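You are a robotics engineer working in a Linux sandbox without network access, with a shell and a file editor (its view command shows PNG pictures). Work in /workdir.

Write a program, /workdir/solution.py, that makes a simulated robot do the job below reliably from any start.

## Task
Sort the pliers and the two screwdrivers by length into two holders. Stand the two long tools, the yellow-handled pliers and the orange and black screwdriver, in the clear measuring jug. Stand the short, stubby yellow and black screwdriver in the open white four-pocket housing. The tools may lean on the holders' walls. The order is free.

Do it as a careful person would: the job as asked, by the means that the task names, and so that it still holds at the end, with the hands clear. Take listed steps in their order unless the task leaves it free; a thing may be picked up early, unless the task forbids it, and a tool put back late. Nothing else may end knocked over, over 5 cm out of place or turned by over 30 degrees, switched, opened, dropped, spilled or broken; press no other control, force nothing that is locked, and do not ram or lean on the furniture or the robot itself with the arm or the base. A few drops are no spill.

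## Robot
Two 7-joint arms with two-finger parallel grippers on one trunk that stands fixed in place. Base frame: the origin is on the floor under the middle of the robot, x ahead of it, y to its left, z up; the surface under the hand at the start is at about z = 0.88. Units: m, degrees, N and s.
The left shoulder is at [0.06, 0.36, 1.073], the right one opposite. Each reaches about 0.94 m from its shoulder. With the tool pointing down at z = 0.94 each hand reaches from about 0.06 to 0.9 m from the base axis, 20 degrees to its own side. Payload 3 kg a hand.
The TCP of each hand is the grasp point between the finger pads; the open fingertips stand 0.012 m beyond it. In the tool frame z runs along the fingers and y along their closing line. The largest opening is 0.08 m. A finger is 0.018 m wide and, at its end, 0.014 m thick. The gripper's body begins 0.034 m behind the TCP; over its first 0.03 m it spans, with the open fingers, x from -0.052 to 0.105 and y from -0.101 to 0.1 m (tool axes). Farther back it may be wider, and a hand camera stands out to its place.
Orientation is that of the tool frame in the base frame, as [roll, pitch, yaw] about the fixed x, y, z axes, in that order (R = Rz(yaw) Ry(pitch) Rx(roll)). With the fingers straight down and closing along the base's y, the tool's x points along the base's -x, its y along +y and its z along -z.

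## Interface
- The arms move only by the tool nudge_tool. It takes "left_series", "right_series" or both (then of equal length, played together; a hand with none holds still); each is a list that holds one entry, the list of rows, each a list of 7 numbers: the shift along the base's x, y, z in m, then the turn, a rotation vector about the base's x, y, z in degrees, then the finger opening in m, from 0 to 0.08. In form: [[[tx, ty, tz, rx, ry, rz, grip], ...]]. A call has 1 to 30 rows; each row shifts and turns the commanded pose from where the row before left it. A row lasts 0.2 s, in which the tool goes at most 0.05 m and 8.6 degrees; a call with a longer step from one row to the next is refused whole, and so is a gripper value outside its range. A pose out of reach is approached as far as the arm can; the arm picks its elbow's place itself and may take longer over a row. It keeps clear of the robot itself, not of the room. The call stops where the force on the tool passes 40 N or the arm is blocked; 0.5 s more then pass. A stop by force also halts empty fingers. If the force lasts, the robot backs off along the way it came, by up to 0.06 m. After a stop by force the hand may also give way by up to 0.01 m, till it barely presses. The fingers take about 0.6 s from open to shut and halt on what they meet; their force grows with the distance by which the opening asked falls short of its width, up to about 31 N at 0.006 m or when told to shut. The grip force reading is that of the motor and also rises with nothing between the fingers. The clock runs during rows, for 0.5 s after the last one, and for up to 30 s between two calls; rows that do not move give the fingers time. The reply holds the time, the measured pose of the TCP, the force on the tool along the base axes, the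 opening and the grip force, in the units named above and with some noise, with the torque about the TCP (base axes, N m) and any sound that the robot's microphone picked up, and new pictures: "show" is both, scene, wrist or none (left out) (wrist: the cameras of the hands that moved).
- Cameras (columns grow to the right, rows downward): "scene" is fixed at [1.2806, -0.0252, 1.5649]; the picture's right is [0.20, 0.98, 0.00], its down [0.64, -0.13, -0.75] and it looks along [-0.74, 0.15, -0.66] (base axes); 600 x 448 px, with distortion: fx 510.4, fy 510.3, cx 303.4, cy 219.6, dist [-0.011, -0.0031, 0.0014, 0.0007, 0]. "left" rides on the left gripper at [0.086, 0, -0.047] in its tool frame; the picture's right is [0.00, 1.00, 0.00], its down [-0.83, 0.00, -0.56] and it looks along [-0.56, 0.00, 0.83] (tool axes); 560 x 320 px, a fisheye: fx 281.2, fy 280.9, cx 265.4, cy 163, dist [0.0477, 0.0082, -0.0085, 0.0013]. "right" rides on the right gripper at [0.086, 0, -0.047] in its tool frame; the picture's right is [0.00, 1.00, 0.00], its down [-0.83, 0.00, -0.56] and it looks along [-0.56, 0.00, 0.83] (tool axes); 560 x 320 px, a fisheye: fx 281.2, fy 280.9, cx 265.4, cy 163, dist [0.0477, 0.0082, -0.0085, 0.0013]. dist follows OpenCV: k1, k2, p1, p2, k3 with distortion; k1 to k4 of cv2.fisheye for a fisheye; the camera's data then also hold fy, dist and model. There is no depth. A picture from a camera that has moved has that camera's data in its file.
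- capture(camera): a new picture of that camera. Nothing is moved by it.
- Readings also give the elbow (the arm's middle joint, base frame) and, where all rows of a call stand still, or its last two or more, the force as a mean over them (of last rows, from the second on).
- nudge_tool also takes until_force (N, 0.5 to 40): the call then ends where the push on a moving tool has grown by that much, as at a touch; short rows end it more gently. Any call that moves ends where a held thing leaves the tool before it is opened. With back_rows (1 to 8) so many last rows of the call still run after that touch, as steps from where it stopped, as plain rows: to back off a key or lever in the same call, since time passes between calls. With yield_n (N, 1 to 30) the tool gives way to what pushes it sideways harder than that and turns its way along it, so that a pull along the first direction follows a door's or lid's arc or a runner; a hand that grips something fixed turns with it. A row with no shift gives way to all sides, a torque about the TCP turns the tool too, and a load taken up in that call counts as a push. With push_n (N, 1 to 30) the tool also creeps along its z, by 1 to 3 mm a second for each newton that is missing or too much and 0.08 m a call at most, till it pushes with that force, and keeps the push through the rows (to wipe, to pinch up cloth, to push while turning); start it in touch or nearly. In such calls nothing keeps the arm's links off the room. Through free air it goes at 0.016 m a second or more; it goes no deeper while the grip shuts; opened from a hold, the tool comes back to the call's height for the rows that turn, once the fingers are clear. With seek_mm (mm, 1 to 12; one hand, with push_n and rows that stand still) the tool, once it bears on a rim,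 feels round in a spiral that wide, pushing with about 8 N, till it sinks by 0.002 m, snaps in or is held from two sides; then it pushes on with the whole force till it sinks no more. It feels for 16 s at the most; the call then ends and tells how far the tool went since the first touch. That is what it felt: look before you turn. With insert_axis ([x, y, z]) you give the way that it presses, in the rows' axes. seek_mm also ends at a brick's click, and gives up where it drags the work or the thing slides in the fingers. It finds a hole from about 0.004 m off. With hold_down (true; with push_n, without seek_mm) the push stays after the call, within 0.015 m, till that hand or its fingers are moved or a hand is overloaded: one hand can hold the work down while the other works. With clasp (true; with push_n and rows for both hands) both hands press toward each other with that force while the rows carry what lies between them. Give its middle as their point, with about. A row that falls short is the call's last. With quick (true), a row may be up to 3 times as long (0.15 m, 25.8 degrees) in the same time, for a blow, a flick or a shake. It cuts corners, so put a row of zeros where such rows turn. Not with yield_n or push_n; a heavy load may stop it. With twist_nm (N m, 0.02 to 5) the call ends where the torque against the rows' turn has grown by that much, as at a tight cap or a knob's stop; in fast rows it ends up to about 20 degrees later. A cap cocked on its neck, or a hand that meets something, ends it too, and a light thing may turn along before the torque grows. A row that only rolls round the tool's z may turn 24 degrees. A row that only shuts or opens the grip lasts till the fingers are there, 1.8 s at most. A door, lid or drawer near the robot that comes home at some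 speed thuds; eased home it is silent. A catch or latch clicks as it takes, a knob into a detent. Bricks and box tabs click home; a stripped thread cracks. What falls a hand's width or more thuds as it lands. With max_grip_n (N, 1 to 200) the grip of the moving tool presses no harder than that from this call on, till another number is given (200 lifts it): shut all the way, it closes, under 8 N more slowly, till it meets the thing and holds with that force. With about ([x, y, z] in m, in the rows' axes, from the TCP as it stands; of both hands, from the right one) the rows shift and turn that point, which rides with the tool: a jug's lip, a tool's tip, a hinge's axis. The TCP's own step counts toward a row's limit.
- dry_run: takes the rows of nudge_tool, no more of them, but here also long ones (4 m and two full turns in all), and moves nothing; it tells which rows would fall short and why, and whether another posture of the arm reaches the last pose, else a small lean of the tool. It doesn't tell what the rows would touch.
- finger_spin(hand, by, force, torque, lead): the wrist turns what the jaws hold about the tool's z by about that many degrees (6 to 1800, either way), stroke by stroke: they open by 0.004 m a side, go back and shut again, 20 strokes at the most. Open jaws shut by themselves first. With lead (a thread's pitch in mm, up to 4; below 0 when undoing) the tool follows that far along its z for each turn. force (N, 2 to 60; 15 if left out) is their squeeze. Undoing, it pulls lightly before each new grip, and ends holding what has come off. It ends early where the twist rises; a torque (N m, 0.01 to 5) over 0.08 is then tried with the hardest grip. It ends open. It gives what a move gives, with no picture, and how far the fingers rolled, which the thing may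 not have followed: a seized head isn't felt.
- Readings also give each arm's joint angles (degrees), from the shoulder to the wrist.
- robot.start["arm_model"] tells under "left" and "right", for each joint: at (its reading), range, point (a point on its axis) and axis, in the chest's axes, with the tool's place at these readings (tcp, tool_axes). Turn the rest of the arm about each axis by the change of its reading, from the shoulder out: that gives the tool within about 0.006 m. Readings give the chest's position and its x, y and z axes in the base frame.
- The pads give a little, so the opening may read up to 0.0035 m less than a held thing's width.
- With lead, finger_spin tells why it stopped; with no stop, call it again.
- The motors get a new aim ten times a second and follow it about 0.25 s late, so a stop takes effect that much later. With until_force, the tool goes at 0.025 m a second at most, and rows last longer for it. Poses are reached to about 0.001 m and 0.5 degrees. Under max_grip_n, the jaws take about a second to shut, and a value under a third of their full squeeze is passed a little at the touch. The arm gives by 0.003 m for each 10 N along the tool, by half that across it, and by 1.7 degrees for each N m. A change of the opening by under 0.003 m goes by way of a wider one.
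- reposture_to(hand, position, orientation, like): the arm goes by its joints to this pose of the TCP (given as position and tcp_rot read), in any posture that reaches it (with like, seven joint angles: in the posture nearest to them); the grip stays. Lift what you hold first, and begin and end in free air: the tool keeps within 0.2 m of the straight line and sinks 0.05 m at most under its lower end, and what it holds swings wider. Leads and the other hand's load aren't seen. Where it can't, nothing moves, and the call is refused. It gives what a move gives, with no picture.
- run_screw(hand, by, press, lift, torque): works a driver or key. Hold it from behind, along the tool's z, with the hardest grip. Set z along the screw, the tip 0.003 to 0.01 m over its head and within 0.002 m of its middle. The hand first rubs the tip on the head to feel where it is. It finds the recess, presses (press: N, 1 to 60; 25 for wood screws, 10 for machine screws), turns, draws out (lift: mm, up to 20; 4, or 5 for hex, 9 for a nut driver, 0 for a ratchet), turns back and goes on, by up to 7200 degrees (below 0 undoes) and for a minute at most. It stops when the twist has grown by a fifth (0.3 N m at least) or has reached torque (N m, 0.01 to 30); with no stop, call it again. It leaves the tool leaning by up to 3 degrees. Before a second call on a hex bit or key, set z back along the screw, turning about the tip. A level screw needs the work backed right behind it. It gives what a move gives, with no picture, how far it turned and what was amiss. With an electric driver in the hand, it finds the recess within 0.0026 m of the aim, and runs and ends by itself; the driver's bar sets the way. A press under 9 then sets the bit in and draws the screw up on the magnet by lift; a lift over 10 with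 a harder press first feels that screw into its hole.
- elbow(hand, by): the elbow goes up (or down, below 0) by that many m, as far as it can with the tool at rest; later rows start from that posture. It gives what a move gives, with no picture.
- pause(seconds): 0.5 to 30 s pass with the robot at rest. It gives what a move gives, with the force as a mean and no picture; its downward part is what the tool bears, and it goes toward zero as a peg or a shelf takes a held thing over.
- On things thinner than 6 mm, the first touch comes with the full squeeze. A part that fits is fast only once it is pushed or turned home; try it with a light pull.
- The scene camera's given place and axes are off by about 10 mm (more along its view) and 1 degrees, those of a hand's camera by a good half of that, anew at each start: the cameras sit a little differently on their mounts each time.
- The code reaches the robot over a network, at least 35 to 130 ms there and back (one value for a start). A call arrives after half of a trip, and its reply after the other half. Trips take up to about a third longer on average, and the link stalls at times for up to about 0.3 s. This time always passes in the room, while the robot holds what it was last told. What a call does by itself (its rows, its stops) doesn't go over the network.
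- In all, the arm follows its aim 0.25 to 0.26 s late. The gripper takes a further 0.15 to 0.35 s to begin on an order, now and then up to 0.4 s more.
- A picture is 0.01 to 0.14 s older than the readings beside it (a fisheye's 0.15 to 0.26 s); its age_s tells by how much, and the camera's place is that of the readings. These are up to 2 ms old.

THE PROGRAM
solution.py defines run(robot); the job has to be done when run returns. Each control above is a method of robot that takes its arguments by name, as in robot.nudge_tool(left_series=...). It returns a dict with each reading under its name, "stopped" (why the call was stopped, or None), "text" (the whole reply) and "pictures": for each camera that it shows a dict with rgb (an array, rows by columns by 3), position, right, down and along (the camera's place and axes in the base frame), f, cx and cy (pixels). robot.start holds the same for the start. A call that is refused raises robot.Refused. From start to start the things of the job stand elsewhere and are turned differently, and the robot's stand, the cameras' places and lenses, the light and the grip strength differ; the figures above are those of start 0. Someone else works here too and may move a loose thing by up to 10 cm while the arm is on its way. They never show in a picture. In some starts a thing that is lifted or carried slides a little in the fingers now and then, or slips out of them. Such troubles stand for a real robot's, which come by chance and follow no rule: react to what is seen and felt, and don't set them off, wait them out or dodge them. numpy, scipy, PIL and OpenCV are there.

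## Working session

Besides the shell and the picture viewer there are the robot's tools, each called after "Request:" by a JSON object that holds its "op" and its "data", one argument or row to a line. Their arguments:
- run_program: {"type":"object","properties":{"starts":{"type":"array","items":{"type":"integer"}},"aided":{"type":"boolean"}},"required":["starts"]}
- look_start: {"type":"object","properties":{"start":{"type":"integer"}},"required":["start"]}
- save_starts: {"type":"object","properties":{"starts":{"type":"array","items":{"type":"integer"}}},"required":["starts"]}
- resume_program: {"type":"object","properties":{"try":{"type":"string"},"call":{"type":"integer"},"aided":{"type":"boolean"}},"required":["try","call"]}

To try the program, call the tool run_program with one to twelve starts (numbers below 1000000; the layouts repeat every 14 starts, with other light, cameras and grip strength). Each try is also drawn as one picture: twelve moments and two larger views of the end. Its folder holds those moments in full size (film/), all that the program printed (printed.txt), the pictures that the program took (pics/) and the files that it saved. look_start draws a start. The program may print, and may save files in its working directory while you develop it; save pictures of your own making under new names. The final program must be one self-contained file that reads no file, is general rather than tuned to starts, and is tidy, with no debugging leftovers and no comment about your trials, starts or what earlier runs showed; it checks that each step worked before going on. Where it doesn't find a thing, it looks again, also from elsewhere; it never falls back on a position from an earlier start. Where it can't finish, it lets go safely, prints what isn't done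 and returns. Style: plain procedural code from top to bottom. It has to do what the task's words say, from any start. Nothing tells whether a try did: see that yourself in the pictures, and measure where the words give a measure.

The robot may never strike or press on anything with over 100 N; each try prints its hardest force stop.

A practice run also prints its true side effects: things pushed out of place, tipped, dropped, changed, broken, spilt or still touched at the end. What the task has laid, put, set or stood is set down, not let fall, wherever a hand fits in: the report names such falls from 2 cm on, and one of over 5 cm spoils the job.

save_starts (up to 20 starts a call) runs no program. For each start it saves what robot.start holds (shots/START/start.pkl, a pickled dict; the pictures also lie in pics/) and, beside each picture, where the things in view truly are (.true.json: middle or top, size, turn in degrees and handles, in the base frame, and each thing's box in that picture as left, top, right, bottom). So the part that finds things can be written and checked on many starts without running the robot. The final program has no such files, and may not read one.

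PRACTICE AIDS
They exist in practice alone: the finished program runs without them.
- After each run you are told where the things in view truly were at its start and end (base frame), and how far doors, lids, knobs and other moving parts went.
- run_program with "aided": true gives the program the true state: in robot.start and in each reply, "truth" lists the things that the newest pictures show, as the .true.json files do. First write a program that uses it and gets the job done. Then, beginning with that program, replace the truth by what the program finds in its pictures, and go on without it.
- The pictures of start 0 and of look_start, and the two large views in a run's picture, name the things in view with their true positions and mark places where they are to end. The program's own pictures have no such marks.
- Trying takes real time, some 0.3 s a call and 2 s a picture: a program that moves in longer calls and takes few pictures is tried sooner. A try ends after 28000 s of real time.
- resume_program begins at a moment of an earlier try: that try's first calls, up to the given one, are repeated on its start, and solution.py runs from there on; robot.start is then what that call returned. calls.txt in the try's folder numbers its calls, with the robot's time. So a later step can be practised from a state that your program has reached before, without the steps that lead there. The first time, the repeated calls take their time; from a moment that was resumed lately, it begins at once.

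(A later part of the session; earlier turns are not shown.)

Request:
{"op": "run_program", "data": {
  "starts": [126,127,128,129,130,131,132,133,134,135,136,137]
}}

```text
start 126: the program ran to its end; ended at 427 s after 265 calls; force stops 0; side effects: none; picture: runs/038_start126/film.png
truly, at the start (base frame, m): pliers middle [0.649, -0.206, 0.888], turned -163.0 degrees; jug top [0.705, 0.215, 0.884], turned -63.0 degrees; cross screwdriver middle [0.639, 0.454, 0.895], turned 136.0 degrees; stubby screwdriver middle [0.529, 0.132, 0.896], turned -35.0 degrees; housing top [0.789, 0.041, 0.884], turned 178.0 degrees; measuring jug middle [0.712, 0.202, 0.952], turned -63.0 degrees; knurled terminal nut middle [0.804, 0.35, 0.946], turned -87.0 degrees; knurled terminal nut middle [0.796, 0.49, 0.946], turned -87.0 degrees; knurled terminal nut middle [0.865, -0.14, 0.946], turned -94.0 degrees; module housing middle [0.789, 0.041, 0.905], turned 178.0 degrees; battery module middle [0.8, 0.42, 0.913], turned -87.0 degrees; knurled terminal nut middle [0.855, -0.28, 0.946], turned -94.0 degrees; battery module middle [0.86, -0.21, 0.913], turned -94.0 degrees
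truly, at the end (base frame, m): pliers middle [0.71, 0.24, 0.967], turned -128.0 degrees; jug top [0.705, 0.216, 0.884], turned -64.0 degrees; cross screwdriver middle [0.69, 0.182, 0.984], turned 12.0 degrees; stubby screwdriver middle [0.707, 0.048, 0.93], turned -150.0 degrees; housing top [0.789, 0.041, 0.884], turned 178.0 degrees
truly, parts that move: emergency stop button slides from 0 (shut) to 8 (open) mm: 0 at the start, 0 to 0 on the way, 0 at the end; reset button slides from 0 (shut) to 3 (open) mm: -0 at the start, -0 to -0 on the way, -0 at the end; test button slides from 0 (shut) to 3 (open) mm: -0 at the start, -0 to -0 on the way, -0 at the end; probe switch turns from 0 (shut) to 90 (open) degrees: 0 at the start, 0 to 0 on the way, 0 at the end; test range dial turns from 0 (shut) to 90 (open) degrees: 0 at the start, 0 to 0 on the way, 0 at the end; tester power switch turns from 0 (shut) to 90 (open) degrees: 90 at the start, 90 to 90 on the way, 90 at the end; charge start button slides from 0 (shut) to 3 (open) mm: -0 at the start, -0 to -0 on the way, -0 at the end; charge mode dial turns from 0 (shut) to 90 (open) degrees: 0 at the start, 0 to 0 on the way, 0 at the end
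Not seen where expected: the long screwdriver.
Done: stand the stubby screwdriver in the housing.
Done: stand the pliers in the jug.
Done: stand the long screwdriver in the jug.

start 127: the program ran to its end; ended at 393 s after 236 calls; force stops 0; side effects: none; picture: runs/038_start127/film.png
truly, at the start (base frame, m): pliers middle [0.565, -0.123, 0.888], turned -110.0 degrees; jug top [0.77, 0.1, 0.884], turned 90.0 degrees; cross screwdriver middle [0.575, 0.291, 0.895], turned -3.0 degrees; stubby screwdriver middle [0.556, 0.12, 0.896], turned -29.0 degrees; housing top [0.742, -0.088, 0.884], turned 127.0 degrees; module housing middle [0.742, -0.088, 0.905], turned 127.0 degrees; knurled terminal nut middle [0.796, 0.39, 0.946], turned -87.0 degrees; knurled terminal nut middle [0.804, 0.25, 0.946], turned -87.0 degrees; battery module middle [0.8, 0.32, 0.913], turned -87.0 degrees; measuring jug middle [0.77, 0.115, 0.952], turned 90.0 degrees; knurled terminal nut middle [0.865, -0.24, 0.946], turned -94.0 degrees; battery module middle [0.86, -0.31, 0.913], turned -94.0 degrees; knurled terminal nut middle [0.855, -0.38, 0.946], turned -94.0 degrees
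truly, at the end (base frame, m): pliers middle [0.788, 0.103, 0.965], turned 166.0 degrees; jug top [0.77, 0.1, 0.884], turned 90.0 degrees; cross screwdriver middle [0.757, 0.097, 0.975], turned -57.0 degrees; stubby screwdriver middle [0.695, -0.021, 0.93], turned 166.0 degrees; housing top [0.742, -0.088, 0.884], turned 127.0 degrees
truly, parts that move: emergency stop button slides from 0 (shut) to 8 (open) mm: 0 at the start, 0 to 0 on the way, 0 at the end; test button slides from 0 (shut) to 3 (open) mm: -0 at the start, -0 to -0 on the way, -0 at the end; reset button slides from 0 (shut) to 3 (open) mm: -0 at the start, -0 to -0 on the way, -0 at the end; probe switch turns from 0 (shut) to 90 (open) degrees: 0 at the start, 0 to 0 on the way, 0 at the end; test range dial turns from 0 (shut) to 90 (open) degrees: 0 at the start, 0 to 0 on the way, 0 at the end; tester power switch turns from 0 (shut) to 90 (open) degrees: 90 at the start, 90 to 90 on the way, 90 at the end; right clamp arm turns from 0 (shut) to 85 (open) degrees: 0 at the start, 0 to 0 on the way, 0 at the end; air shut-off valve turns from 0 (shut) to 90 (open) degrees: 90 at the start, 90 to 90 on the way, 90 at the end
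Shifted in the fingers: the stubby screwdriver.
Shifted in the fingers: the stubby screwdriver.
Done: stand the stubby screwdriver in the housing.
Done: stand the pliers in the jug.
Done: stand the long screwdriver in the jug.

start 128: the program ran to its end; ended at 574 s after 332 calls; force stops 0; side effects: none; picture: runs/038_start128/film.png
truly, at the start (base frame, m): pliers middle [0.688, -0.217, 0.888], turned -114.0 degrees; jug top [0.82, 0.1, 0.884], turned 90.0 degrees; cross screwdriver middle [0.61, 0.308, 0.895], turned 104.0 degrees; stubby screwdriver middle [0.663, 0.149, 0.896], turned -17.0 degrees; housing top [0.915, -0.06, 0.884], turned -167.0 degrees; knurled terminal nut middle [0.915, -0.24, 0.946], turned -94.0 degrees; knurled terminal nut middle [0.846, 0.39, 0.946], turned -87.0 degrees; knurled terminal nut middle [0.854, 0.25, 0.946], turned -87.0 degrees; battery module middle [0.85, 0.32, 0.913], turned -87.0 degrees
truly, at the end (base frame, m): pliers middle [0.797, 0.098, 0.966], turned 26.0 degrees; jug top [0.82, 0.099, 0.884], turned 89.0 degrees; cross screwdriver middle [0.815, 0.113, 0.972], turned -9.0 degrees; stubby screwdriver middle [0.836, -0.059, 0.93], turned 126.0 degrees; housing top [0.915, -0.06, 0.884], turned -167.0 degrees
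truly, parts that move: reset button slides from 0 (shut) to 3 (open) mm: -0 at the start, -0 to -0 on the way, -0 at the end; emergency stop button slides from 0 (shut) to 8 (open) mm: 0 at the start, 0 to 0 on the way, 0 at the end; probe switch turns from 0 (shut) to 90 (open) degrees: 0 at the start, 0 to 0 on the way, 0 at the end; test button slides from 0 (shut) to 3 (open) mm: -0 at the start, -0 to -0 on the way, -0 at the end; test range dial turns from 0 (shut) to 90 (open) degrees: 0 at the start, 0 to 0 on the way, 0 at the end; tester power switch turns from 0 (shut) to 90 (open) degrees: 90 at the start, 90 to 90 on the way, 90 at the end; right clamp arm turns from 0 (shut) to 85 (open) degrees: 0 at the start, 0 to 0 on the way, 0 at the end; charge start button slides from 0 (shut) to 3 (open) mm: -0 at the start, -0 to -0 on the way, -0 at the end
Shifted in the fingers: the pliers.
Slipped out of the left hand: the long screwdriver.
Slipped out of the left hand: the long screwdriver.
Done: stand the stubby screwdriver in the housing.
Done: stand the pliers in the jug.
Done: stand the long screwdriver in the jug.

start 129: the program ran to its end; ended at 451 s after 281 calls; force stops 0; side effects: none; picture: runs/038_start129/film.png
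truly, at the start (base frame, m): pliers middle [0.666, -0.25, 0.888], turned 145.0 degrees; jug top [0.936, 0.188, 0.884], turned 154.0 degrees; cross screwdriver middle [0.674, 0.38, 0.895], turned -10.0 degrees; stubby screwdriver middle [0.644, 0.157, 0.896], turned 19.0 degrees; housing top [0.829, 0.032, 0.884], turned 177.0 degrees; knurled terminal nut middle [0.905, -0.279, 0.946], turned -94.0 degrees; knurled terminal nut middle [0.915, -0.14, 0.946], turned -94.0 degrees; battery module middle [0.91, -0.21, 0.913], turned -94.0 degrees; knurled terminal nut middle [0.854, 0.35, 0.946], turned -87.0 degrees; sponge middle [0.85, -0.425, 0.896]; battery module middle [0.85, 0.42, 0.913], turned -87.0 degrees; module housing middle [0.829, 0.032, 0.905], turned 177.0 degrees
truly, at the end (base frame, m): pliers middle [0.927, 0.21, 0.966], turned -18.0 degrees; jug top [0.935, 0.188, 0.884], turned 154.0 degrees; cross screwdriver middle [0.927, 0.158, 0.983], turned 49.0 degrees; stubby screwdriver middle [0.747, 0.033, 0.93], turned 139.0 degrees; housing top [0.829, 0.032, 0.884], turned 177.0 degrees
truly, parts that move: emergency stop button slides from 0 (shut) to 8 (open) mm: 0 at the start, 0 to 0 on the way, 0 at the end; reset button slides from 0 (shut) to 3 (open) mm: -0 at the start, -0 to -0 on the way, -0 at the end; test button slides from 0 (shut) to 3 (open) mm: -0 at the start, -0 to -0 on the way, -0 at the end; probe switch turns from 0 (shut) to 90 (open) degrees: 0 at the start, 0 to 0 on the way, 0 at the end; test range dial turns from 0 (shut) to 90 (open) degrees: 0 at the start, 0 to 0 on the way, 0 at the end; tester power switch turns from 0 (shut) to 90 (open) degrees: 90 at the start, 90 to 90 on the way, 90 at the end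; right clamp arm turns from 0 (shut) to 85 (open) degrees: 0 at the start, 0 to 0 on the way, 0 at the end; sprung test pins slides from 0 (shut) to 8 (open) mm: -0 at the start, -0 to -0 on the way, -0 at the end
Not seen where expected: the pliers.
Done: stand the stubby screwdriver in the housing.
Done: stand the pliers in the jug.
Done: stand the long screwdriver in the jug.

start 130: the program ran to its end; ended at 619 s after 354 calls; force stops 0; side effects: screwdriver on the floor; picture: runs/038_start130/film.png
truly, at the start (base frame, m): pliers middle [0.618, -0.169, 0.888], turned 90.0 degrees; jug top [0.765, 0.124, 0.884], turned 42.0 degrees; cross screwdriver middle [0.577, 0.367, 0.895], turned -24.0 degrees; stubby screwdriver middle [0.566, 0.041, 0.896], turned 176.0 degrees; housing top [0.735, -0.104, 0.884], turned -72.0 degrees; module housing middle [0.735, -0.104, 0.905], turned -72.0 degrees; knurled terminal nut middle [0.855, -0.279, 0.946], turned -94.0 degrees; knurled terminal nut middle [0.804, 0.35, 0.946], turned -87.0 degrees; knurled terminal nut middle [0.865, -0.14, 0.946], turned -94.0 degrees; battery module middle [0.86, -0.21, 0.913], turned -94.0 degrees; sponge middle [0.8, -0.425, 0.896]; measuring jug middle [0.776, 0.134, 0.952], turned 42.0 degrees; battery module middle [0.8, 0.42, 0.913], turned -87.0 degrees; knurled terminal nut middle [0.796, 0.49, 0.946], turned -87.0 degrees; hex key middle [0.93, -0.41, 0.882], turned 110.0 degrees
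truly, at the end (base frame, m): pliers middle [0.756, 0.138, 0.963], turned 0.0 degrees; jug top [0.764, 0.124, 0.884], turned 42.0 degrees; cross screwdriver middle [0.066, 0.51, 0.015], turned -124.0 degrees; stubby screwdriver middle [0.71, -0.028, 0.93], turned 165.0 degrees; housing top [0.735, -0.104, 0.884], turned -72.0 degrees
truly, parts that move: emergency stop button slides from 0 (shut) to 8 (open) mm: 0 at the start, 0 to 0 on the way, 0 at the end; reset button slides from 0 (shut) to 3 (open) mm: -0 at the start, -0 to -0 on the way, -0 at the end; test button slides from 0 (shut) to 3 (open) mm: -0 at the start, -0 to -0 on the way, -0 at the end; probe switch turns from 0 (shut) to 90 (open) degrees: 0 at the start, 0 to 0 on the way, 0 at the end; test range dial turns from 0 (shut) to 90 (open) degrees: 0 at the start, 0 to 0 on the way, 0 at the end; tester power switch turns from 0 (shut) to 90 (open) degrees: 90 at the start, 90 to 90 on the way, 90 at the end; right clamp arm turns from 0 (shut) to 85 (open) degrees: 0 at the start, 0 to 0 on the way, 0 at the end; air shut-off valve turns from 0 (shut) to 90 (open) degrees: 90 at the start, 90 to 90 on the way, 90 at the end
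Slipped out of the right hand: the pliers.
Slipped out of the right hand: the pliers.
The long screwdriver did not go into the jug as expected.
Slipped out of the left hand: the long screwdriver.
Done: stand the stubby screwdriver in the housing.
Done: stand the pliers in the jug.
Not done: stand the long screwdriver in the jug.

start 131: the program ran to its end; ended at 1792 s after 909 calls; force stops 0; side effects: none; picture: runs/038_start131/film.png
truly, at the start (base frame, m): pliers middle [0.508, -0.065, 0.888], turned -130.0 degrees; jug top [0.678, 0.129, 0.884], turned -4.0 degrees; cross screwdriver middle [0.545, 0.419, 0.895], turned -8.0 degrees; stubby screwdriver middle [0.468, 0.146, 0.896], turned -12.0 degrees; housing top [0.755, -0.005, 0.884], turned -176.0 degrees; knurled terminal nut middle [0.815, -0.19, 0.946], turned -94.0 degrees; knurled terminal nut middle [0.754, 0.3, 0.946], turned -87.0 degrees; knurled terminal nut middle [0.746, 0.44, 0.946], turned -87.0 degrees; measuring jug middle [0.693, 0.128, 0.952], turned -4.0 degrees; knurled terminal nut middle [0.805, -0.33, 0.946], turned -94.0 degrees; battery module middle [0.75, 0.37, 0.913], turned -87.0 degrees; battery module middle [0.81, -0.26, 0.913], turned -94.0 degrees; module housing middle [0.755, -0.005, 0.905], turned -176.0 degrees; sponge middle [0.75, -0.475, 0.896]; test range dial middle [0.92, 0.345, 0.93], turned to 0.0 degrees (shut 0.0, open 90.0); probe switch middle [0.92, 0.265, 0.93], turned to 0.0 degrees (shut 0.0, open 90.0)
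truly, at the end (base frame, m): pliers middle [0.478, 0.138, 0.888], turned 112.0 degrees; jug top [0.702, 0.132, 0.884], turned -9.0 degrees; cross screwdriver middle [0.681, 0.123, 0.983], turned 31.0 degrees; stubby screwdriver middle [0.688, -0.004, 0.931], turned -53.0 degrees; housing top [0.76, -0.004, 0.884], turned -175.0 degrees
truly, parts that move: test range dial turns from 0 (shut) to 90 (open) degrees: 0 at the start, 0 to 0 on the way, 0 at the end; probe switch turns from 0 (shut) to 90 (open) degrees: 0 at the start, 0 to 0 on the way, 0 at the end; emergency stop button slides from 0 (shut) to 8 (open) mm: 0 at the start, 0 to 0 on the way, 0 at the end; test button slides from 0 (shut) to 3 (open) mm: -0 at the start, -0 to -0 on the way, -0 at the end; reset button slides from 0 (shut) to 3 (open) mm: -0 at the start, -0 to -0 on the way, -0 at the end; tester power switch turns from 0 (shut) to 90 (open) degrees: 90 at the start, 90 to 90 on the way, 90 at the end; charge start button slides from 0 (shut) to 3 (open) mm: -0 at the start, -0 to -0 on the way, -0 at the end; test probe slides from 0 (shut) to 35 (open) mm: -0 at the start, -0 to -0 on the way, -0 at the end
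Slipped out of the left hand: the pliers.
No hand can take the pliers from there.
No hand can take the pliers from there.
No hand can take the pliers from there.
No hand can take the pliers from there.
No hand can take the pliers from there.
No hand can take the pliers from there.
Not seen where expected: the pliers.
Slipped out of the left hand: the pliers.
The fingers did not get down to the pliers.
No hand can take the pliers from there.
The fingers did not get down to the pliers.
No hand can take the pliers from there.
No hand can take the pliers from there.
No hand can take the pliers from there.
Slipped out of the left hand: the pliers.
Done: stand the stubby screwdriver in the housing.
Not done: stand the pliers in the jug.
Done: stand the long screwdriver in the jug.

start 132: the program ran to its end; ended at 523 s after 302 calls; force stops 1, the hardest at 40 N; side effects: none; picture: runs/038_start132/film.png
truly, at the start (base frame, m): pliers middle [0.578, -0.327, 0.888], turned 132.0 degrees; jug top [0.79, 0.108, 0.884], turned -42.0 degrees; cross screwdriver middle [0.58, 0.28, 0.895], turned 53.0 degrees; stubby screwdriver middle [0.512, -0.059, 0.896], turned 63.0 degrees; housing top [0.731, -0.113, 0.884], turned 170.0 degrees; measuring jug middle [0.801, 0.098, 0.952], turned -42.0 degrees; knurled terminal nut middle [0.804, 0.25, 0.946], turned -87.0 degrees; module housing middle [0.731, -0.113, 0.905], turned 170.0 degrees; battery module middle [0.8, 0.32, 0.913], turned -87.0 degrees; knurled terminal nut middle [0.865, -0.24, 0.946], turned -94.0 degrees; knurled terminal nut middle [0.796, 0.39, 0.946], turned -87.0 degrees; knurled terminal nut middle [0.855, -0.38, 0.946], turned -94.0 degrees; battery module middle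 [0.86, -0.31, 0.913], turned -94.0 degrees; reset button middle [1.018, 0.237, 1.044], slid to -0.0 (shut 0.0, open 0.003); probe switch middle [0.97, 0.215, 0.93], turned to 0.0 degrees (shut 0.0, open 90.0); emergency stop button middle [1.04, 0.18, 1.07], slid to 0.0 (shut 0.0, open 0.008)
truly, at the end (base frame, m): pliers middle [0.768, 0.112, 0.966], turned -3.0 degrees; jug top [0.79, 0.107, 0.884], turned -42.0 degrees; cross screwdriver middle [0.8, 0.134, 0.984], turned -88.0 degrees; stubby screwdriver middle [0.648, -0.122, 0.925], turned -107.0 degrees; housing top [0.731, -0.113, 0.884], turned 170.0 degrees
truly, parts that move: reset button slides from 0 (shut) to 3 (open) mm: -0 at the start, -0 to -0 on the way, -0 at the end; probe switch turns from 0 (shut) to 90 (open) degrees: 0 at the start, 0 to 0 on the way, 0 at the end; emergency stop button slides from 0 (shut) to 8 (open) mm: 0 at the start, 0 to 0 on the way, 0 at the end; test button slides from 0 (shut) to 3 (open) mm: -0 at the start, -0 to -0 on the way, -0 at the end; test range dial turns from 0 (shut) to 90 (open) degrees: 0 at the start, 0 to 0 on the way, 0 at the end; tester power switch turns from 0 (shut) to 90 (open) degrees: 90 at the start, 90 to 90 on the way, 90 at the end; charge start button slides from 0 (shut) to 3 (open) mm: -0 at the start, -0 to -0 on the way, -0 at the end; air shut-off valve turns from 0 (shut) to 90 (open) degrees: 90 at the start, 90 to 90 on the way, 90 at the end
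Not seen where expected: the stubby screwdriver.
Slipped out of the left hand: the long screwdriver.
Done: stand the stubby screwdriver in the housing.
Done: stand the pliers in the jug.
Done: stand the long screwdriver in the jug.

start 133: the program ran to its end; ended at 356 s after 216 calls; force stops 0; side effects: none; picture: runs/038_start133/film.png
truly, at the start (base frame, m): pliers middle [0.648, -0.255, 0.888], turned 138.0 degrees; jug top [0.778, 0.143, 0.884], turned -113.0 degrees; cross screwdriver middle [0.598, 0.326, 0.895], turned -102.0 degrees; stubby screwdriver middle [0.482, 0.088, 0.896], turned 111.0 degrees; housing top [0.811, -0.057, 0.884], turned 11.0 degrees; knurled terminal nut middle [0.754, 0.3, 0.946], turned -87.0 degrees; knurled terminal nut middle [0.815, -0.19, 0.946], turned -94.0 degrees; knurled terminal nut middle [0.746, 0.44, 0.946], turned -87.0 degrees; battery module middle [0.75, 0.37, 0.913], turned -87.0 degrees; battery module middle [0.81, -0.26, 0.913], turned -94.0 degrees; knurled terminal nut middle [0.805, -0.33, 0.946], turned -94.0 degrees; module housing middle [0.811, -0.057, 0.905], turned 11.0 degrees; measuring jug middle [0.772, 0.13, 0.952], turned -113.0 degrees; sponge middle [0.75, -0.475, 0.896]; reset button middle [0.968, 0.287, 1.044], slid to -0.0 (shut 0.0, open 0.003); test range dial middle [0.92, 0.345, 0.93], turned to 0.0 degrees (shut 0.0, open 90.0)
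truly, at the end (base frame, m): pliers middle [0.796, 0.162, 0.967], turned -175.0 degrees; jug top [0.778, 0.143, 0.884], turned -113.0 degrees; cross screwdriver middle [0.757, 0.127, 0.984], turned 32.0 degrees; stubby screwdriver middle [0.728, -0.064, 0.93], turned -159.0 degrees; housing top [0.811, -0.057, 0.884], turned 11.0 degrees
truly, parts that move: reset button slides from 0 (shut) to 3 (open) mm: -0 at the start, -0 to -0 on the way, -0 at the end; test range dial turns from 0 (shut) to 90 (open) degrees: 0 at the start, 0 to 0 on the way, 0 at the end; emergency stop button slides from 0 (shut) to 8 (open) mm: 0 at the start, 0 to 0 on the way, 0 at the end; test button slides from 0 (shut) to 3 (open) mm: -0 at the start, -0 to -0 on the way, -0 at the end; probe switch turns from 0 (shut) to 90 (open) degrees: 0 at the start, 0 to 0 on the way, 0 at the end; tester power switch turns from 0 (shut) to 90 (open) degrees: 90 at the start, 90 to 90 on the way, 90 at the end; charge start button slides from 0 (shut) to 3 (open) mm: -0 at the start, -0 to -0 on the way, -0 at the end; test probe slides from 0 (shut) to 35 (open) mm: -0 at the start, -0 to -0 on the way, -0 at the end
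Done: stand the stubby screwdriver in the housing.
Done: stand the pliers in the jug.
Done: stand the long screwdriver in the jug.

start 134: the program ran to its end; ended at 400 s after 245 calls; force stops 0; side effects: none; picture: runs/038_start134/film.png
truly, at the start (base frame, m): pliers middle [0.66, -0.362, 0.888], turned -134.0 degrees; jug top [0.72, 0.092, 0.884], turned 107.0 degrees; cross screwdriver middle [0.57, 0.288, 0.895], turned 0.0 degrees; stubby screwdriver middle [0.566, -0.013, 0.896], turned -150.0 degrees; housing top [0.847, -0.108, 0.884], turned -14.0 degrees; measuring jug middle [0.716, 0.106, 0.952], turned 107.0 degrees; knurled terminal nut middle [0.804, 0.25, 0.946], turned -87.0 degrees; knurled terminal nut middle [0.855, -0.379, 0.946], turned -94.0 degrees; battery module middle [0.8, 0.32, 0.913], turned -87.0 degrees; knurled terminal nut middle [0.865, -0.24, 0.946], turned -94.0 degrees; knurled terminal nut middle [0.796, 0.39, 0.946], turned -87.0 degrees; battery module middle [0.86, -0.31, 0.913], turned -94.0 degrees; sponge middle [0.8, -0.525, 0.896]; module housing middle [0.847, -0.108, 0.905], turned -14.0 degrees; probe switch middle [0.97, 0.215, 0.93], turned to 0.0 degrees (shut 0.0, open 90.0); test button middle [0.976, 0.157, 0.93], slid to -0.0 (shut 0.0, open 0.003)
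truly, at the end (base frame, m): pliers middle [0.74, 0.109, 0.968], turned -134.0 degrees; jug top [0.72, 0.092, 0.884], turned 108.0 degrees; cross screwdriver middle [0.717, 0.072, 0.969], turned 125.0 degrees; stubby screwdriver middle [0.768, -0.085, 0.93], turned -163.0 degrees; housing top [0.847, -0.108, 0.884], turned -14.0 degrees
truly, parts that move: probe switch turns from 0 (shut) to 90 (open) degrees: 0 at the start, 0 to 0 on the way, 0 at the end; test button slides from 0 (shut) to 3 (open) mm: -0 at the start, -0 to -0 on the way, -0 at the end; emergency stop button slides from 0 (shut) to 8 (open) mm: 0 at the start, 0 to 0 on the way, 0 at the end; reset button slides from 0 (shut) to 3 (open) mm: -0 at the start, -0 to -0 on the way, -0 at the end; test range dial turns from 0 (shut) to 90 (open) degrees: 0 at the start, 0 to 0 on the way, 0 at the end; tester power switch turns from 0 (shut) to 90 (open) degrees: 90 at the start, 90 to 90 on the way, 90 at the end; right clamp arm turns from 0 (shut) to 85 (open) degrees: 0 at the start, 0 to 0 on the way, 0 at the end; air shut-off valve turns from 0 (shut) to 90 (open) degrees: 90 at the start, 90 to 90 on the way, 90 at the end
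Slipped out of the left hand: the long screwdriver.
Done: stand the stubby screwdriver in the housing.
Done: stand the pliers in the jug.
Done: stand the long screwdriver in the jug.

start 135: the program ran to its end; ended at 451 s after 274 calls; force stops 0; side effects: none; picture: runs/038_start135/film.png
truly, at the start (base frame, m): pliers middle [0.602, -0.236, 0.888], turned 7.0 degrees; jug top [0.839, 0.152, 0.884], turned 92.0 degrees; cross screwdriver middle [0.474, 0.242, 0.895], turned 77.0 degrees; stubby screwdriver middle [0.502, -0.07, 0.896], turned 47.0 degrees; housing top [0.739, -0.04, 0.884], turned -152.0 degrees; knurled terminal nut middle [0.815, -0.19, 0.946], turned -94.0 degrees; knurled terminal nut middle [0.754, 0.3, 0.946], turned -87.0 degrees; knurled terminal nut middle [0.805, -0.33, 0.946], turned -94.0 degrees; battery module middle [0.81, -0.26, 0.913], turned -94.0 degrees; module housing middle [0.739, -0.04, 0.905], turned -152.0 degrees; measuring jug middle [0.838, 0.167, 0.952], turned 92.0 degrees; battery module middle [0.75, 0.37, 0.913], turned -87.0 degrees; knurled terminal nut middle [0.746, 0.44, 0.946], turned -87.0 degrees; sponge middle [0.75, -0.475, 0.896]; test button middle [0.926, 0.207, 0.93], slid to -0.0 (shut 0.0, open 0.003); probe switch middle [0.92, 0.265, 0.93], turned to 0.0 degrees (shut 0.0, open 90.0)
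truly, at the end (base frame, m): pliers middle [0.863, 0.167, 0.968], turned -148.0 degrees; jug top [0.839, 0.153, 0.884], turned 92.0 degrees; cross screwdriver middle [0.809, 0.161, 0.982], turned -18.0 degrees; stubby screwdriver middle [0.666, -0.08, 0.93], turned 180.0 degrees; housing top [0.739, -0.04, 0.884], turned -152.0 degrees
truly, parts that move: test button slides from 0 (shut) to 3 (open) mm: -0 at the start, -0 to -0 on the way, -0 at the end; probe switch turns from 0 (shut) to 90 (open) degrees: 0 at the start, 0 to 0 on the way, 0 at the end; emergency stop button slides from 0 (shut) to 8 (open) mm: 0 at the start, 0 to 0 on the way, 0 at the end; reset button slides from 0 (shut) to 3 (open) mm: -0 at the start, -0 to -0 on the way, -0 at the end; test range dial turns from 0 (shut) to 90 (open) degrees: 0 at the start, 0 to 0 on the way, 0 at the end; tester power switch turns from 0 (shut) to 90 (open) degrees: 90 at the start, 90 to 90 on the way, 90 at the end; charge start button slides from 0 (shut) to 3 (open) mm: -0 at the start, -0 to -0 on the way, -0 at the end; test probe slides from 0 (shut) to 35 (open) mm: -0 at the start, -0 to -0 on the way, -0 at the end
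Slipped out of the left hand: the stubby screwdriver.
Shifted in the fingers: the stubby screwdriver.
Done: stand the stubby screwdriver in the housing.
Done: stand the pliers in the jug.
Done: stand the long screwdriver in the jug.

start 136: the program ran to its end; ended at 396 s after 240 calls; force stops 0; side effects: none; picture: runs/038_start136/film.png
truly, at the start (base frame, m): pliers middle [0.561, -0.112, 0.888], turned -60.0 degrees; jug top [0.641, 0.124, 0.884], turned -84.0 degrees; cross screwdriver middle [0.589, 0.338, 0.895], turned 146.0 degrees; stubby screwdriver middle [0.492, 0.118, 0.896], turned -115.0 degrees; housing top [0.85, 0.072, 0.884], turned -79.0 degrees; knurled terminal nut middle [0.754, 0.3, 0.946], turned -87.0 degrees; measuring jug middle [0.642, 0.109, 0.952], turned -84.0 degrees; knurled terminal nut middle [0.746, 0.44, 0.946], turned -87.0 degrees; battery module middle [0.75, 0.37, 0.913], turned -87.0 degrees; knurled terminal nut middle [0.815, -0.19, 0.946], turned -94.0 degrees; knurled terminal nut middle [0.805, -0.33, 0.946], turned -94.0 degrees; battery module middle [0.81, -0.26, 0.913], turned -94.0 degrees; reset button middle [0.968, 0.287, 1.044], slid to -0.0 (shut 0.0, open 0.003); test range dial middle [0.92, 0.345, 0.93], turned to 0.0 degrees (shut 0.0, open 90.0); probe switch middle [0.92, 0.265, 0.93], turned to 0.0 degrees (shut 0.0, open 90.0); emergency stop button middle [0.99, 0.23, 1.07], slid to 0.0 (shut 0.0, open 0.008)
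truly, at the end (base frame, m): pliers middle [0.65, 0.146, 0.966], turned -110.0 degrees; jug top [0.641, 0.124, 0.884], turned -84.0 degrees; cross screwdriver middle [0.629, 0.125, 0.975], turned 65.0 degrees; stubby screwdriver middle [0.833, 0.151, 0.929], turned 148.0 degrees; housing top [0.85, 0.072, 0.884], turned -79.0 degrees
truly, parts that move: reset button slides from 0 (shut) to 3 (open) mm: -0 at the start, -0 to -0 on the way, -0 at the end; test range dial turns from 0 (shut) to 90 (open) degrees: 0 at the start, 0 to 0 on the way, 0 at the end; probe switch turns from 0 (shut) to 90 (open) degrees: 0 at the start, 0 to 0 on the way, 0 at the end; emergency stop button slides from 0 (shut) to 8 (open) mm: 0 at the start, 0 to 0 on the way, 0 at the end; test button slides from 0 (shut) to 3 (open) mm: -0 at the start, -0 to -0 on the way, -0 at the end; tester power switch turns from 0 (shut) to 90 (open) degrees: 90 at the start, 90 to 90 on the way, 90 at the end; charge start button slides from 0 (shut) to 3 (open) mm: -0 at the start, -0 to -0 on the way, -0 at the end; test probe slides from 0 (shut) to 35 (open) mm: -0 at the start, -0 to -0 on the way, -0 at the end
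Not seen where expected: the stubby screwdriver.
Done: stand the stubby screwdriver in the housing.
Done: stand the pliers in the jug.
Done: stand the long screwdriver in the jug.

start 137: the program ran to its end; ended at 435 s after 261 calls; force stops 0; side effects: none; picture: runs/038_start137/film.png
truly, at the start (base frame, m): pliers middle [0.613, -0.321, 0.888], turned 7.0 degrees; jug top [0.77, 0.15, 0.884], turned 90.0 degrees; cross screwdriver middle [0.554, 0.278, 0.895], turned 106.0 degrees; stubby screwdriver middle [0.573, -0.026, 0.896], turned 62.0 degrees; housing top [0.745, -0.025, 0.884], turned -156.0 degrees; measuring jug middle [0.77, 0.165, 0.952], turned 90.0 degrees; knurled terminal nut middle [0.804, 0.3, 0.946], turned -87.0 degrees; module housing middle [0.745, -0.025, 0.905], turned -156.0 degrees; battery module middle [0.8, 0.37, 0.913], turned -87.0 degrees; knurled terminal nut middle [0.796, 0.44, 0.946], turned -87.0 degrees; knurled terminal nut middle [0.865, -0.19, 0.946], turned -94.0 degrees; knurled terminal nut middle [0.855, -0.329, 0.946], turned -94.0 degrees; battery module middle [0.86, -0.26, 0.913], turned -94.0 degrees
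truly, at the end (base frame, m): pliers middle [0.755, 0.163, 0.965], turned 0.0 degrees; jug top [0.769, 0.15, 0.884], turned 90.0 degrees; cross screwdriver middle [0.747, 0.14, 0.985], turned 65.0 degrees; stubby screwdriver middle [0.695, -0.066, 0.93], turned -6.0 degrees; housing top [0.745, -0.025, 0.884], turned -156.0 degrees
truly, parts that move: test button slides from 0 (shut) to 3 (open) mm: -0 at the start, -0 to -0 on the way, -0 at the end; emergency stop button slides from 0 (shut) to 8 (open) mm: 0 at the start, 0 to 0 on the way, 0 at the end; reset button slides from 0 (shut) to 3 (open) mm: -0 at the start, -0 to -0 on the way, -0 at the end; probe switch turns from 0 (shut) to 90 (open) degrees: 0 at the start, 0 to 0 on the way, 0 at the end; test range dial turns from 0 (shut) to 90 (open) degrees: 0 at the start, 0 to 0 on the way, 0 at the end; tester power switch turns from 0 (shut) to 90 (open) degrees: 90 at the start, 90 to 90 on the way, 90 at the end; right clamp arm turns from 0 (shut) to 85 (open) degrees: 0 at the start, 0 to 0 on the way, 0 at the end; charge start button slides from 0 (shut) to 3 (open) mm: -0 at the start, -0 to -0 on the way, -0 at the end
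The fingers did not get down to the pliers.
Shifted in the fingers: the pliers.
Done: stand the stubby screwdriver in the housing.
Done: stand the pliers in the jug.
Done: stand the long screwdriver in the jug.
```

```bash
cd /workdir; grep -n "" runs/038_start130/trace.txt | sed -n '/way long/,$p' | cut -c1-210 | grep -v "survey \(housing\|stubby\)" | head -50; echo; sed -n 6,32p runs/038_start132/trace.txt | cut -c1-230
```

```text
61: 343.9 c199 p65 way long screwdriver (left (0.05 180 0 0) [0.5802 0.3887 0.8965 yaw -92.1 inc 3.3])
62: 350.8 c202 p66 confirm long screwdriver 1.397 [0.4836 0.4094 0.8965 yaw -23.7 inc 3.3] 0.001051 0.6824
63: 356.2 c205 p67 confirm long screwdriver 0.8804 [0.4787 0.4094 0.8965 yaw -24.0 inc 3.3] 0.004982 0.2741
64: 358.1 c206 p67 shut long screwdriver 0.0327 33.8
65: 364.5 c210 p67 laid long screwdriver [ 0.0007 -0.0002  0.0001]
66: 368.0 c213 p68 confirm long screwdriver 1.472 [0.5826 0.3872 0.8965 yaw -93.3 inc 3.3] 0.002817 1.215
67: 372.7 c215 p68 ways long screwdriver ((0.7 l 0.028 45) (0.9 l 0.028 36) (1.2 r 0.028 45) (1.7 l 0.028 26))
68: 372.7 c217 p68 way long screwdriver (left (0.028 0 0 45) None)
69: 379.5 c220 p69 confirm long screwdriver 1.583 [0.5824 0.3923 0.8965 yaw -93.3 inc 3.3] 0.005154 0.03663
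70: 384.9 c223 p70 confirm long screwdriver 1.075 [0.5856 0.3919 0.8965 yaw -95.1 inc 3.3] 0.003241 1.869
71: 386.9 c224 p70 shut long screwdriver 0.0324 34
72: 390.1 c226 p70 stance long screwdriver left [0.7566 0.1685 1.0840 yaw -75.8 inc 78.6] (177 10.91 -44.95) 19
73: 396.5 c229 p70 watch 0.3 93
74: 401.4 c233 p73 held long screwdriver 1.257 [0.7467 0.2017 1.2628 yaw -73.2 inc 78.8] [0.7468 0.2020 1.2644 yaw -73.2 inc 78.8] 1.231 0.001631 0.004222
75: 401.4 c233 p73 holder jug 0.2383 [  0.7629   0.126  409.2813] 0.002091
76: 402.8 c235 p73 reply nudge_tool stopped in row 17 (left hand): the force on the tool changed by as much as was asked; the commanded 
77: 409.7 c235 p73 lowered long screwdriver [0.0002 0.0078 0.0314] True
78: 409.7 c235 p73 PRINT The long screwdriver did not go into the jug as expected.
79: 428.6 c245 p75 reply nudge_tool heard: thud, thud, thud stopped in row 8 (left hand): the held thing left the tool; the commanded pose is now the measured o
81: 445.9 c256 p80 survey jug 0.2663 [  0.7636   0.1267 417.1905]
83: 445.9 c256 p80 survey pliers 1.007 [0.7196 0.1224 1.0398 yaw 7.0 inc 64.2 sp 4.6]
84: 445.9 c257 p80 stance long screwdriver left [0.7190 0.1167 1.0844 yaw 34.0 inc 79.2] (106.2 -10.3 -38.31) 18
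85: 454.8 c258 p80 slip 0 None [0.6905 0.1258 1.2394]
86: 454.8 c258 p80 PRINT Slipped out of the left hand: the long screwdriver.
87: 454.8 c258 p80 SHORT left (0.02392 5.061) (-22.5 4.7 39.7 100.8 29.7 47.9 -70.5)
89: 505.7 c291 p93 survey jug 0.3325 [ 0.7636  0.1259 43.9686]
91: 505.7 c291 p93 survey long screwdriver 0.2966 [0.7180 0.1744 1.0692 yaw -29.0 inc 65.2]
92: 505.7 c291 p93 survey pliers 1.053 [0.7175 0.1203 1.0375 yaw 8.0 inc 62.6 sp 4.2]
93: 565.3 c322 p106 survey long screwdriver 0.2581 [0.7330 0.2045 1.0787 yaw -78.3 inc 72.6]
94: 592.6 c338 p112 reply reposture_to
95: 618.7 c354 p119 survey long screwdriver 0.2592 [0.7400 0.0287 1.0573 yaw 86.1 inc 58.2]
96: 618.7 c354 p119 PRINT Done: stand the stubby screwdriver in the housing.
97: 618.7 c354 p119 PRINT Done: stand the pliers in the jug.
98: 618.7 c354 p119 PRINT Not done: stand the long screwdriver in the jug.
99: 618.7 c354 p119 end 989.6

  55.8 c35 p13 ways stubby screwdriver ((0.1 r 0.074 45) (0.5 l 0.074 45) (0.6 r 0.074 36) (1 l 0.074 36))
  55.8 c37 p13 way stubby screwdriver (right (0.074 180 0 36) None)
  73.9 c40 p14 confirm stubby screwdriver 1.771 [0.4965 -0.1113 0.8975 yaw 62.9 inc 7.0] 0.01172 0.6187
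  79.6 c43 p15 confirm stubby screwdriver 0 [0.4967 -0.1107 0.8975 yaw 63.3 inc 7.0] 0.0006161 0.4434
  79.6 c43 p15 PRINT Not seen where expected: the stubby screwdriver.
 134.3 c77 p28 survey housing 0.5708 [  0.7306  -0.1138 169.7254]
 134.3 c77 p28 survey jug 0.4229 [  0.7901   0.1092 319.0093]
 134.3 c77 p28 survey stubby screwdriver 1.487 [0.5343 -0.1681 0.8975 yaw 56.4 inc 7.0]
 134.3 c77 p28 survey long screwdriver 1.484 [0.5171 0.1971 0.8965 yaw 52.3 inc 3.3]
 134.3 c77 p28 survey pliers 1.035 [0.6282 -0.3962 0.8880 yaw 131.8 inc -0.0 sp 0.1]
 134.3 c77 p28 ways stubby screwdriver ((0.2 r 0.074 45) (0.5 l 0.074 45) (0.5 r 0.074 36) (1 l 0.074 36))
 134.3 c81 p28 way stubby screwdriver (right (0.024 180 0 0) [0.5761 -0.0390 0.8975 yaw 121.1 inc 7.0])
 157.0 c84 p29 confirm stubby screwdriver 1.472 [0.5321 -0.1680 0.8975 yaw 53.9 inc 7.0] 0.002164 2.519
 157.0 c85 p29 reply nudge_tool stops so far: 1, the hardest at 40 N stopped in row 11 (right hand): the force on the tool passed its limit at 40 N (the readings are fro
 161.8 c86 p30 confirm stubby screwdriver 1 [0.5347 -0.1654 0.8975 yaw 52.2 inc 7.0] 0.003668 1.669
 161.8 c87 p30 reply nudge_tool stops so far: 1, the hardest at 40 N
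 163.8 c87 p30 shut stubby screwdriver 0.0347 44
 163.8 c88 p30 reply nudge_tool stops so far: 1, the hardest at 40 N
 165.1 c90 p30 reply nudge_tool stops so far: 1, the hardest at 40 N
 168.9 c91 p30 reply nudge_tool stops so far: 1, the hardest at 40 N
 170.5 c92 p30 reply nudge_tool stops so far: 1, the hardest at 40 N
 171.5 c92 p30 laid stubby screwdriver [-0.0005  0.0008 -0.0004]
 171.5 c93 p30 reply nudge_tool stops so far: 1, the hardest at 40 N
 173.3 c94 p30 reply nudge_tool stops so far: 1, the hardest at 40 N
 175.2 c95 p31 confirm stubby screwdriver 1.632 [0.5757 -0.0377 0.8975 yaw 122.6 inc 7.0] 0.001377 1.448
 175.2 c97 p31 reply nudge_tool stops so far: 1, the hardest at 40 N
 180.2 c98 p31 reply nudge_tool stops so far: 1, the hardest at 40 N
```

```bash
cd /workdir; grep -v "survey \(housing\|stubby\|long\)\|ways \| dry \|reply reposture" runs/038_start131/trace.txt | sed -n '12,200p' | cut -c1-170 | grep -v "long screw\|holder jug" | head -90
```

```text
 119.8 c68 p18 confirm stubby screwdriver 1.233 [0.5145 0.1308 0.8975 yaw -136.9 inc 7.0] 0.002071 0.8607
 121.6 c69 p18 shut stubby screwdriver 0.0053 38.4
 125.8 c71 p18 stance stubby screwdriver right [0.6821 -0.0020 0.8840 yaw 139.2 inc -79.0] (299.7 3.724 -41.64) 20
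 131.5 c74 p18 watch 0.3 95
 135.3 c78 p21 held stubby screwdriver 1.164 [0.6728 0.0131 0.9452 yaw -73.4 inc -74.1] [0.6815 -0.0021 0.9453 yaw 139.8 inc -79.2] 0.6916 0.003746 25.67
 135.3 c78 p21 holder housing 0.3436 [ 0.7557 -0.0068  3.9912] 0.001033
 139.6 c80 p21 lowered stubby screwdriver [-0.0003 -0.      0.0074] False
 139.6 c83 p24 holder housing 0.2882 [ 0.7553 -0.0064  3.506 ] 0.0004781
 139.6 c84 p24 reply nudge_tool stopped in row 4 (right hand): the force on the tool changed by as much as was asked; the commanded 
 141.2 c84 p24 touch stubby screwdriver [-0.0005 -0.0001  0.004 ]
 146.7 c90 p27 standing stubby screwdriver 0.9007 [0.6862 -0.0009 0.8840 yaw -163.6 inc -85.6] True
 157.2 c99 p27 way pliers (right (0.075 0 0 0) [0.5016 0.2358 0.8880 yaw -109.9 inc -0.0])
 169.0 c102 p28 confirm pliers 1.049 [0.5662 -0.0077 0.8880 yaw -129.7 inc -0.0] 0.003594 0.02861
 174.4 c105 p29 confirm pliers 1.089 [0.5652 -0.0067 0.8880 yaw -129.5 inc -0.0] 0.001467 0.1215
 176.3 c106 p29 shut pliers 0.0502 37.9
 182.0 c110 p29 reply nudge_tool stopped in row 3 (right hand): the force on the tool changed by as much as was asked; the commanded 
 183.6 c110 p29 laid pliers [ 0.0007 -0.0006  0.0028]
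 187.2 c113 p30 confirm pliers 1.054 [0.5036 0.2406 0.8880 yaw -109.9 inc -0.0] 0.005206 0.02426
 193.4 c118 p30 way pliers (left (0.022 0 0 45) None)
 202.8 c121 p31 confirm pliers 1.101 [0.5055 0.2441 0.8880 yaw -109.6 inc -0.0] 0.003986 0.3
 208.2 c124 p32 confirm pliers 1.111 [0.5063 0.2438 0.8880 yaw -110.0 inc -0.0] 0.0008866 0.4053
 210.1 c125 p32 shut pliers 0.054 38.1
 214.1 c127 p32 stance pliers left [0.6718 0.1120 1.0558 yaw 81.1 inc 83.3] (80.38 0.08821 -38.52) 31
 214.1 c128 p32 reply nudge_tool heard: thud stopped in row 20 (left hand): the held thing left the tool; the commanded pose is now the measured 
 219.3 c128 p32 slip 0 stopped in row 20 (left hand): the held thing left the tool; the commanded pose is now the measured one [0.5957 0.1555 1.168 ]
 219.3 c128 p32 PRINT Slipped out of the left hand: the pliers.
 270.3 c161 p45 survey jug 0.388 [  0.686    0.1266 353.8371]
 270.3 c161 p45 survey pliers 1.045 [0.6196 -0.0416 0.8880 yaw 90.7 inc -0.0 sp 0.5]
 270.3 c161 p45 way pliers None
 270.3 c161 p45 PRINT No hand can take the pliers from there.
 270.3 c162 p45 push pliers (right [ 0.6499 -0.0701  0.8961] [ 0.6402 -0.0229  0.8961] (375.3 1.763 12.87))
 363.2 c202 p58 survey jug 0.3993 [  0.6839   0.1262 354.4821]
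 363.2 c202 p58 survey pliers 1.032 [0.6149 -0.0121 0.8880 yaw 94.0 inc -0.0 sp 0.1]
 363.2 c202 p58 way pliers None
 363.2 c202 p58 PRINT No hand can take the pliers from there.
 363.2 c203 p58 push pliers (left [ 0.5941 -0.049   0.9005] [0.5938 0.0683 0.9005] (200.6 18.56 -27.95))
 457.4 c243 p71 survey jug 0.3684 [  0.6951   0.1336 348.1706]
 457.4 c243 p71 survey pliers 0.9305 [0.6100 0.0737 0.8880 yaw 84.6 inc -0.0 sp 0.1]
 457.4 c243 p71 way pliers None
 457.4 c243 p71 PRINT No hand can take the pliers from there.
 457.4 c244 p71 push pliers (right [0.6088 0.068  0.901 ] [0.5586 0.1708 0.901 ] (354.6 20.97 32.14))
 492.7 c249 p71 reply nudge_tool stopped in row 9 (right hand): the force on the tool changed by as much as was asked; the commanded 
 553.4 c284 p84 survey jug 0.374 [  0.6996   0.1345 358.3126]
 553.4 c284 p84 survey pliers 0.9586 [0.5781 0.0971 0.8880 yaw 60.3 inc -0.0 sp 10.6]
 553.4 c284 p84 way pliers None
 553.4 c284 p84 PRINT No hand can take the pliers from there.
 553.4 c285 p84 push pliers (left [0.6154 0.1606 0.9007] [0.5759 0.2577 0.9007] (130.2 -19.1 -34.19))
 582.6 c289 p84 reply nudge_tool stopped in row 3 (left hand): the force on the tool changed by as much as was asked; the commanded p
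 637.9 c324 p97 survey jug 0.354 [  0.6965   0.1339 706.9208]
 637.9 c324 p97 survey pliers 0.9666 [0.5750 0.1017 0.8880 yaw 58.5 inc -0.0 sp 11.9]
 637.9 c324 p97 way pliers None
 637.9 c324 p97 PRINT No hand can take the pliers from there.
 637.9 c325 p97 push pliers (left [0.6051 0.157  0.9007] [0.5687 0.2444 0.9007] (179.9 24.68 -18.02))
 671.2 c329 p97 reply nudge_tool stopped in row 9 (left hand): the force on the tool changed by as much as was asked; the commanded p
 730.8 c364 p110 survey jug 0.3739 [  0.6959   0.1331 707.5411]
 730.8 c364 p110 survey pliers 0.9953 [0.5327 0.1662 0.8880 yaw 44.2 inc -0.0 sp 12.1]
 730.8 c364 p110 way pliers None
 730.8 c364 p110 PRINT No hand can take the pliers from there.
 730.8 c365 p110 push pliers (left [0.5994 0.1185 0.9007] [0.5754 0.2284 0.9007] (178.2 -22.37 -20.85))
 761.4 c370 p110 reply nudge_tool stopped in row 9 (left hand): the force on the tool changed by as much as was asked; the commanded p
 821.0 c405 p123 survey jug 0.3637 [ 0.6994  0.1348 -2.8388]
 821.0 c405 p123 survey pliers 1.055 [0.5345 0.1846 0.8880 yaw 49.9 inc -0.0 sp 0.1]
 821.0 c409 p123 way pliers (left (0.075 205 0 25) [0.5162 0.1797 0.8880 yaw 46.5 inc -0.0])
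 844.5 c412 p124 confirm pliers 1.104 [0.5343 0.1857 0.8880 yaw 50.1 inc -0.0] 0.001125 0.2244
 850.0 c415 p125 confirm pliers 1.098 [0.5337 0.1862 0.8880 yaw 49.9 inc -0.0] 0.0008338 0.2137
 851.8 c416 p125 shut pliers 0.0493 38.2
 855.5 c420 p125 reply nudge_tool stopped in row 4 (left hand): the force on the tool changed by as much as was asked; the commanded p
 857.3 c420 p125 laid pliers [0.0007 0.0014 0.0019]
 860.9 c423 p126 confirm pliers 0.5204 [0.5343 0.1662 0.8880 yaw 58.5 inc -0.0 sp 0.4] 0.02258 11.97
 860.9 c423 p126 PRINT Not seen where expected: the pliers.
 912.2 c456 p139 survey jug 0.3632 [  0.6988   0.135  344.8049]
 912.2 c456 p139 survey pliers 1.053 [0.5410 0.1578 0.8880 yaw 69.8 inc -0.0 sp 0.1]
 912.2 c460 p139 way pliers (left (0.09 180 0 25) [0.4947 0.1677 0.8880 yaw 60.1 inc -0.0])
 931.2 c463 p140 confirm pliers 1.102 [0.5405 0.1585 0.8880 yaw 69.7 inc -0.0] 0.0008836 0.1301
 936.9 c466 p141 confirm pliers 1.108 [0.5407 0.1598 0.8880 yaw 69.6 inc -0.0] 0.001272 0.06335
 938.7 c467 p141 shut pliers 0.0483 38
 939.9 c470 p141 reply nudge_tool stopped in row 9 (left hand): the held thing left the tool; the commanded pose is now the measured o
 942.3 c470 p141 slip 0 stopped in row 9 (left hand): the held thing left the tool; the commanded pose is now the measured one [0.5417 0.2452 0.9765]
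 942.3 c470 p141 PRINT Slipped out of the left hand: the pliers.
 992.8 c503 p154 survey jug 0.3676 [  0.7044   0.1313 348.4202]
 992.8 c503 p154 survey pliers 1.035 [0.6042 0.1316 0.8880 yaw 74.3 inc -0.0 sp 4.2]
 992.8 c507 p154 way pliers (left (0.075 25 0 -12) [0.5116 0.1799 0.8880 yaw 64.8 inc -0.0])
1014.8 c510 p155 confirm pliers 1.048 [0.6042 0.1342 0.8880 yaw 74.1 inc -0.0 sp 3.9] 0.002569 0.2205
1014.8 c511 p155 reply nudge_tool stopped in row 11 (left hand): the force on the tool changed by as much as was asked; the commanded 
1019.3 c512 p156 confirm pliers 1.043 [0.6055 0.1364 0.8880 yaw 74.4 inc -0.0 sp 3.4] 0.002517 0.2927
1019.3 c512 p156 PRINT The fingers did not get down to the pliers.
1071.2 c545 p169 survey jug 0.3794 [  0.7045   0.1307 348.6434]
1071.2 c545 p169 survey pliers 1.045 [0.6042 0.1316 0.8880 yaw 74.3 inc -0.0 sp 4.2]
1071.2 c545 p169 way pliers None
1071.2 c545 p169 PRINT No hand can take the pliers from there.
```

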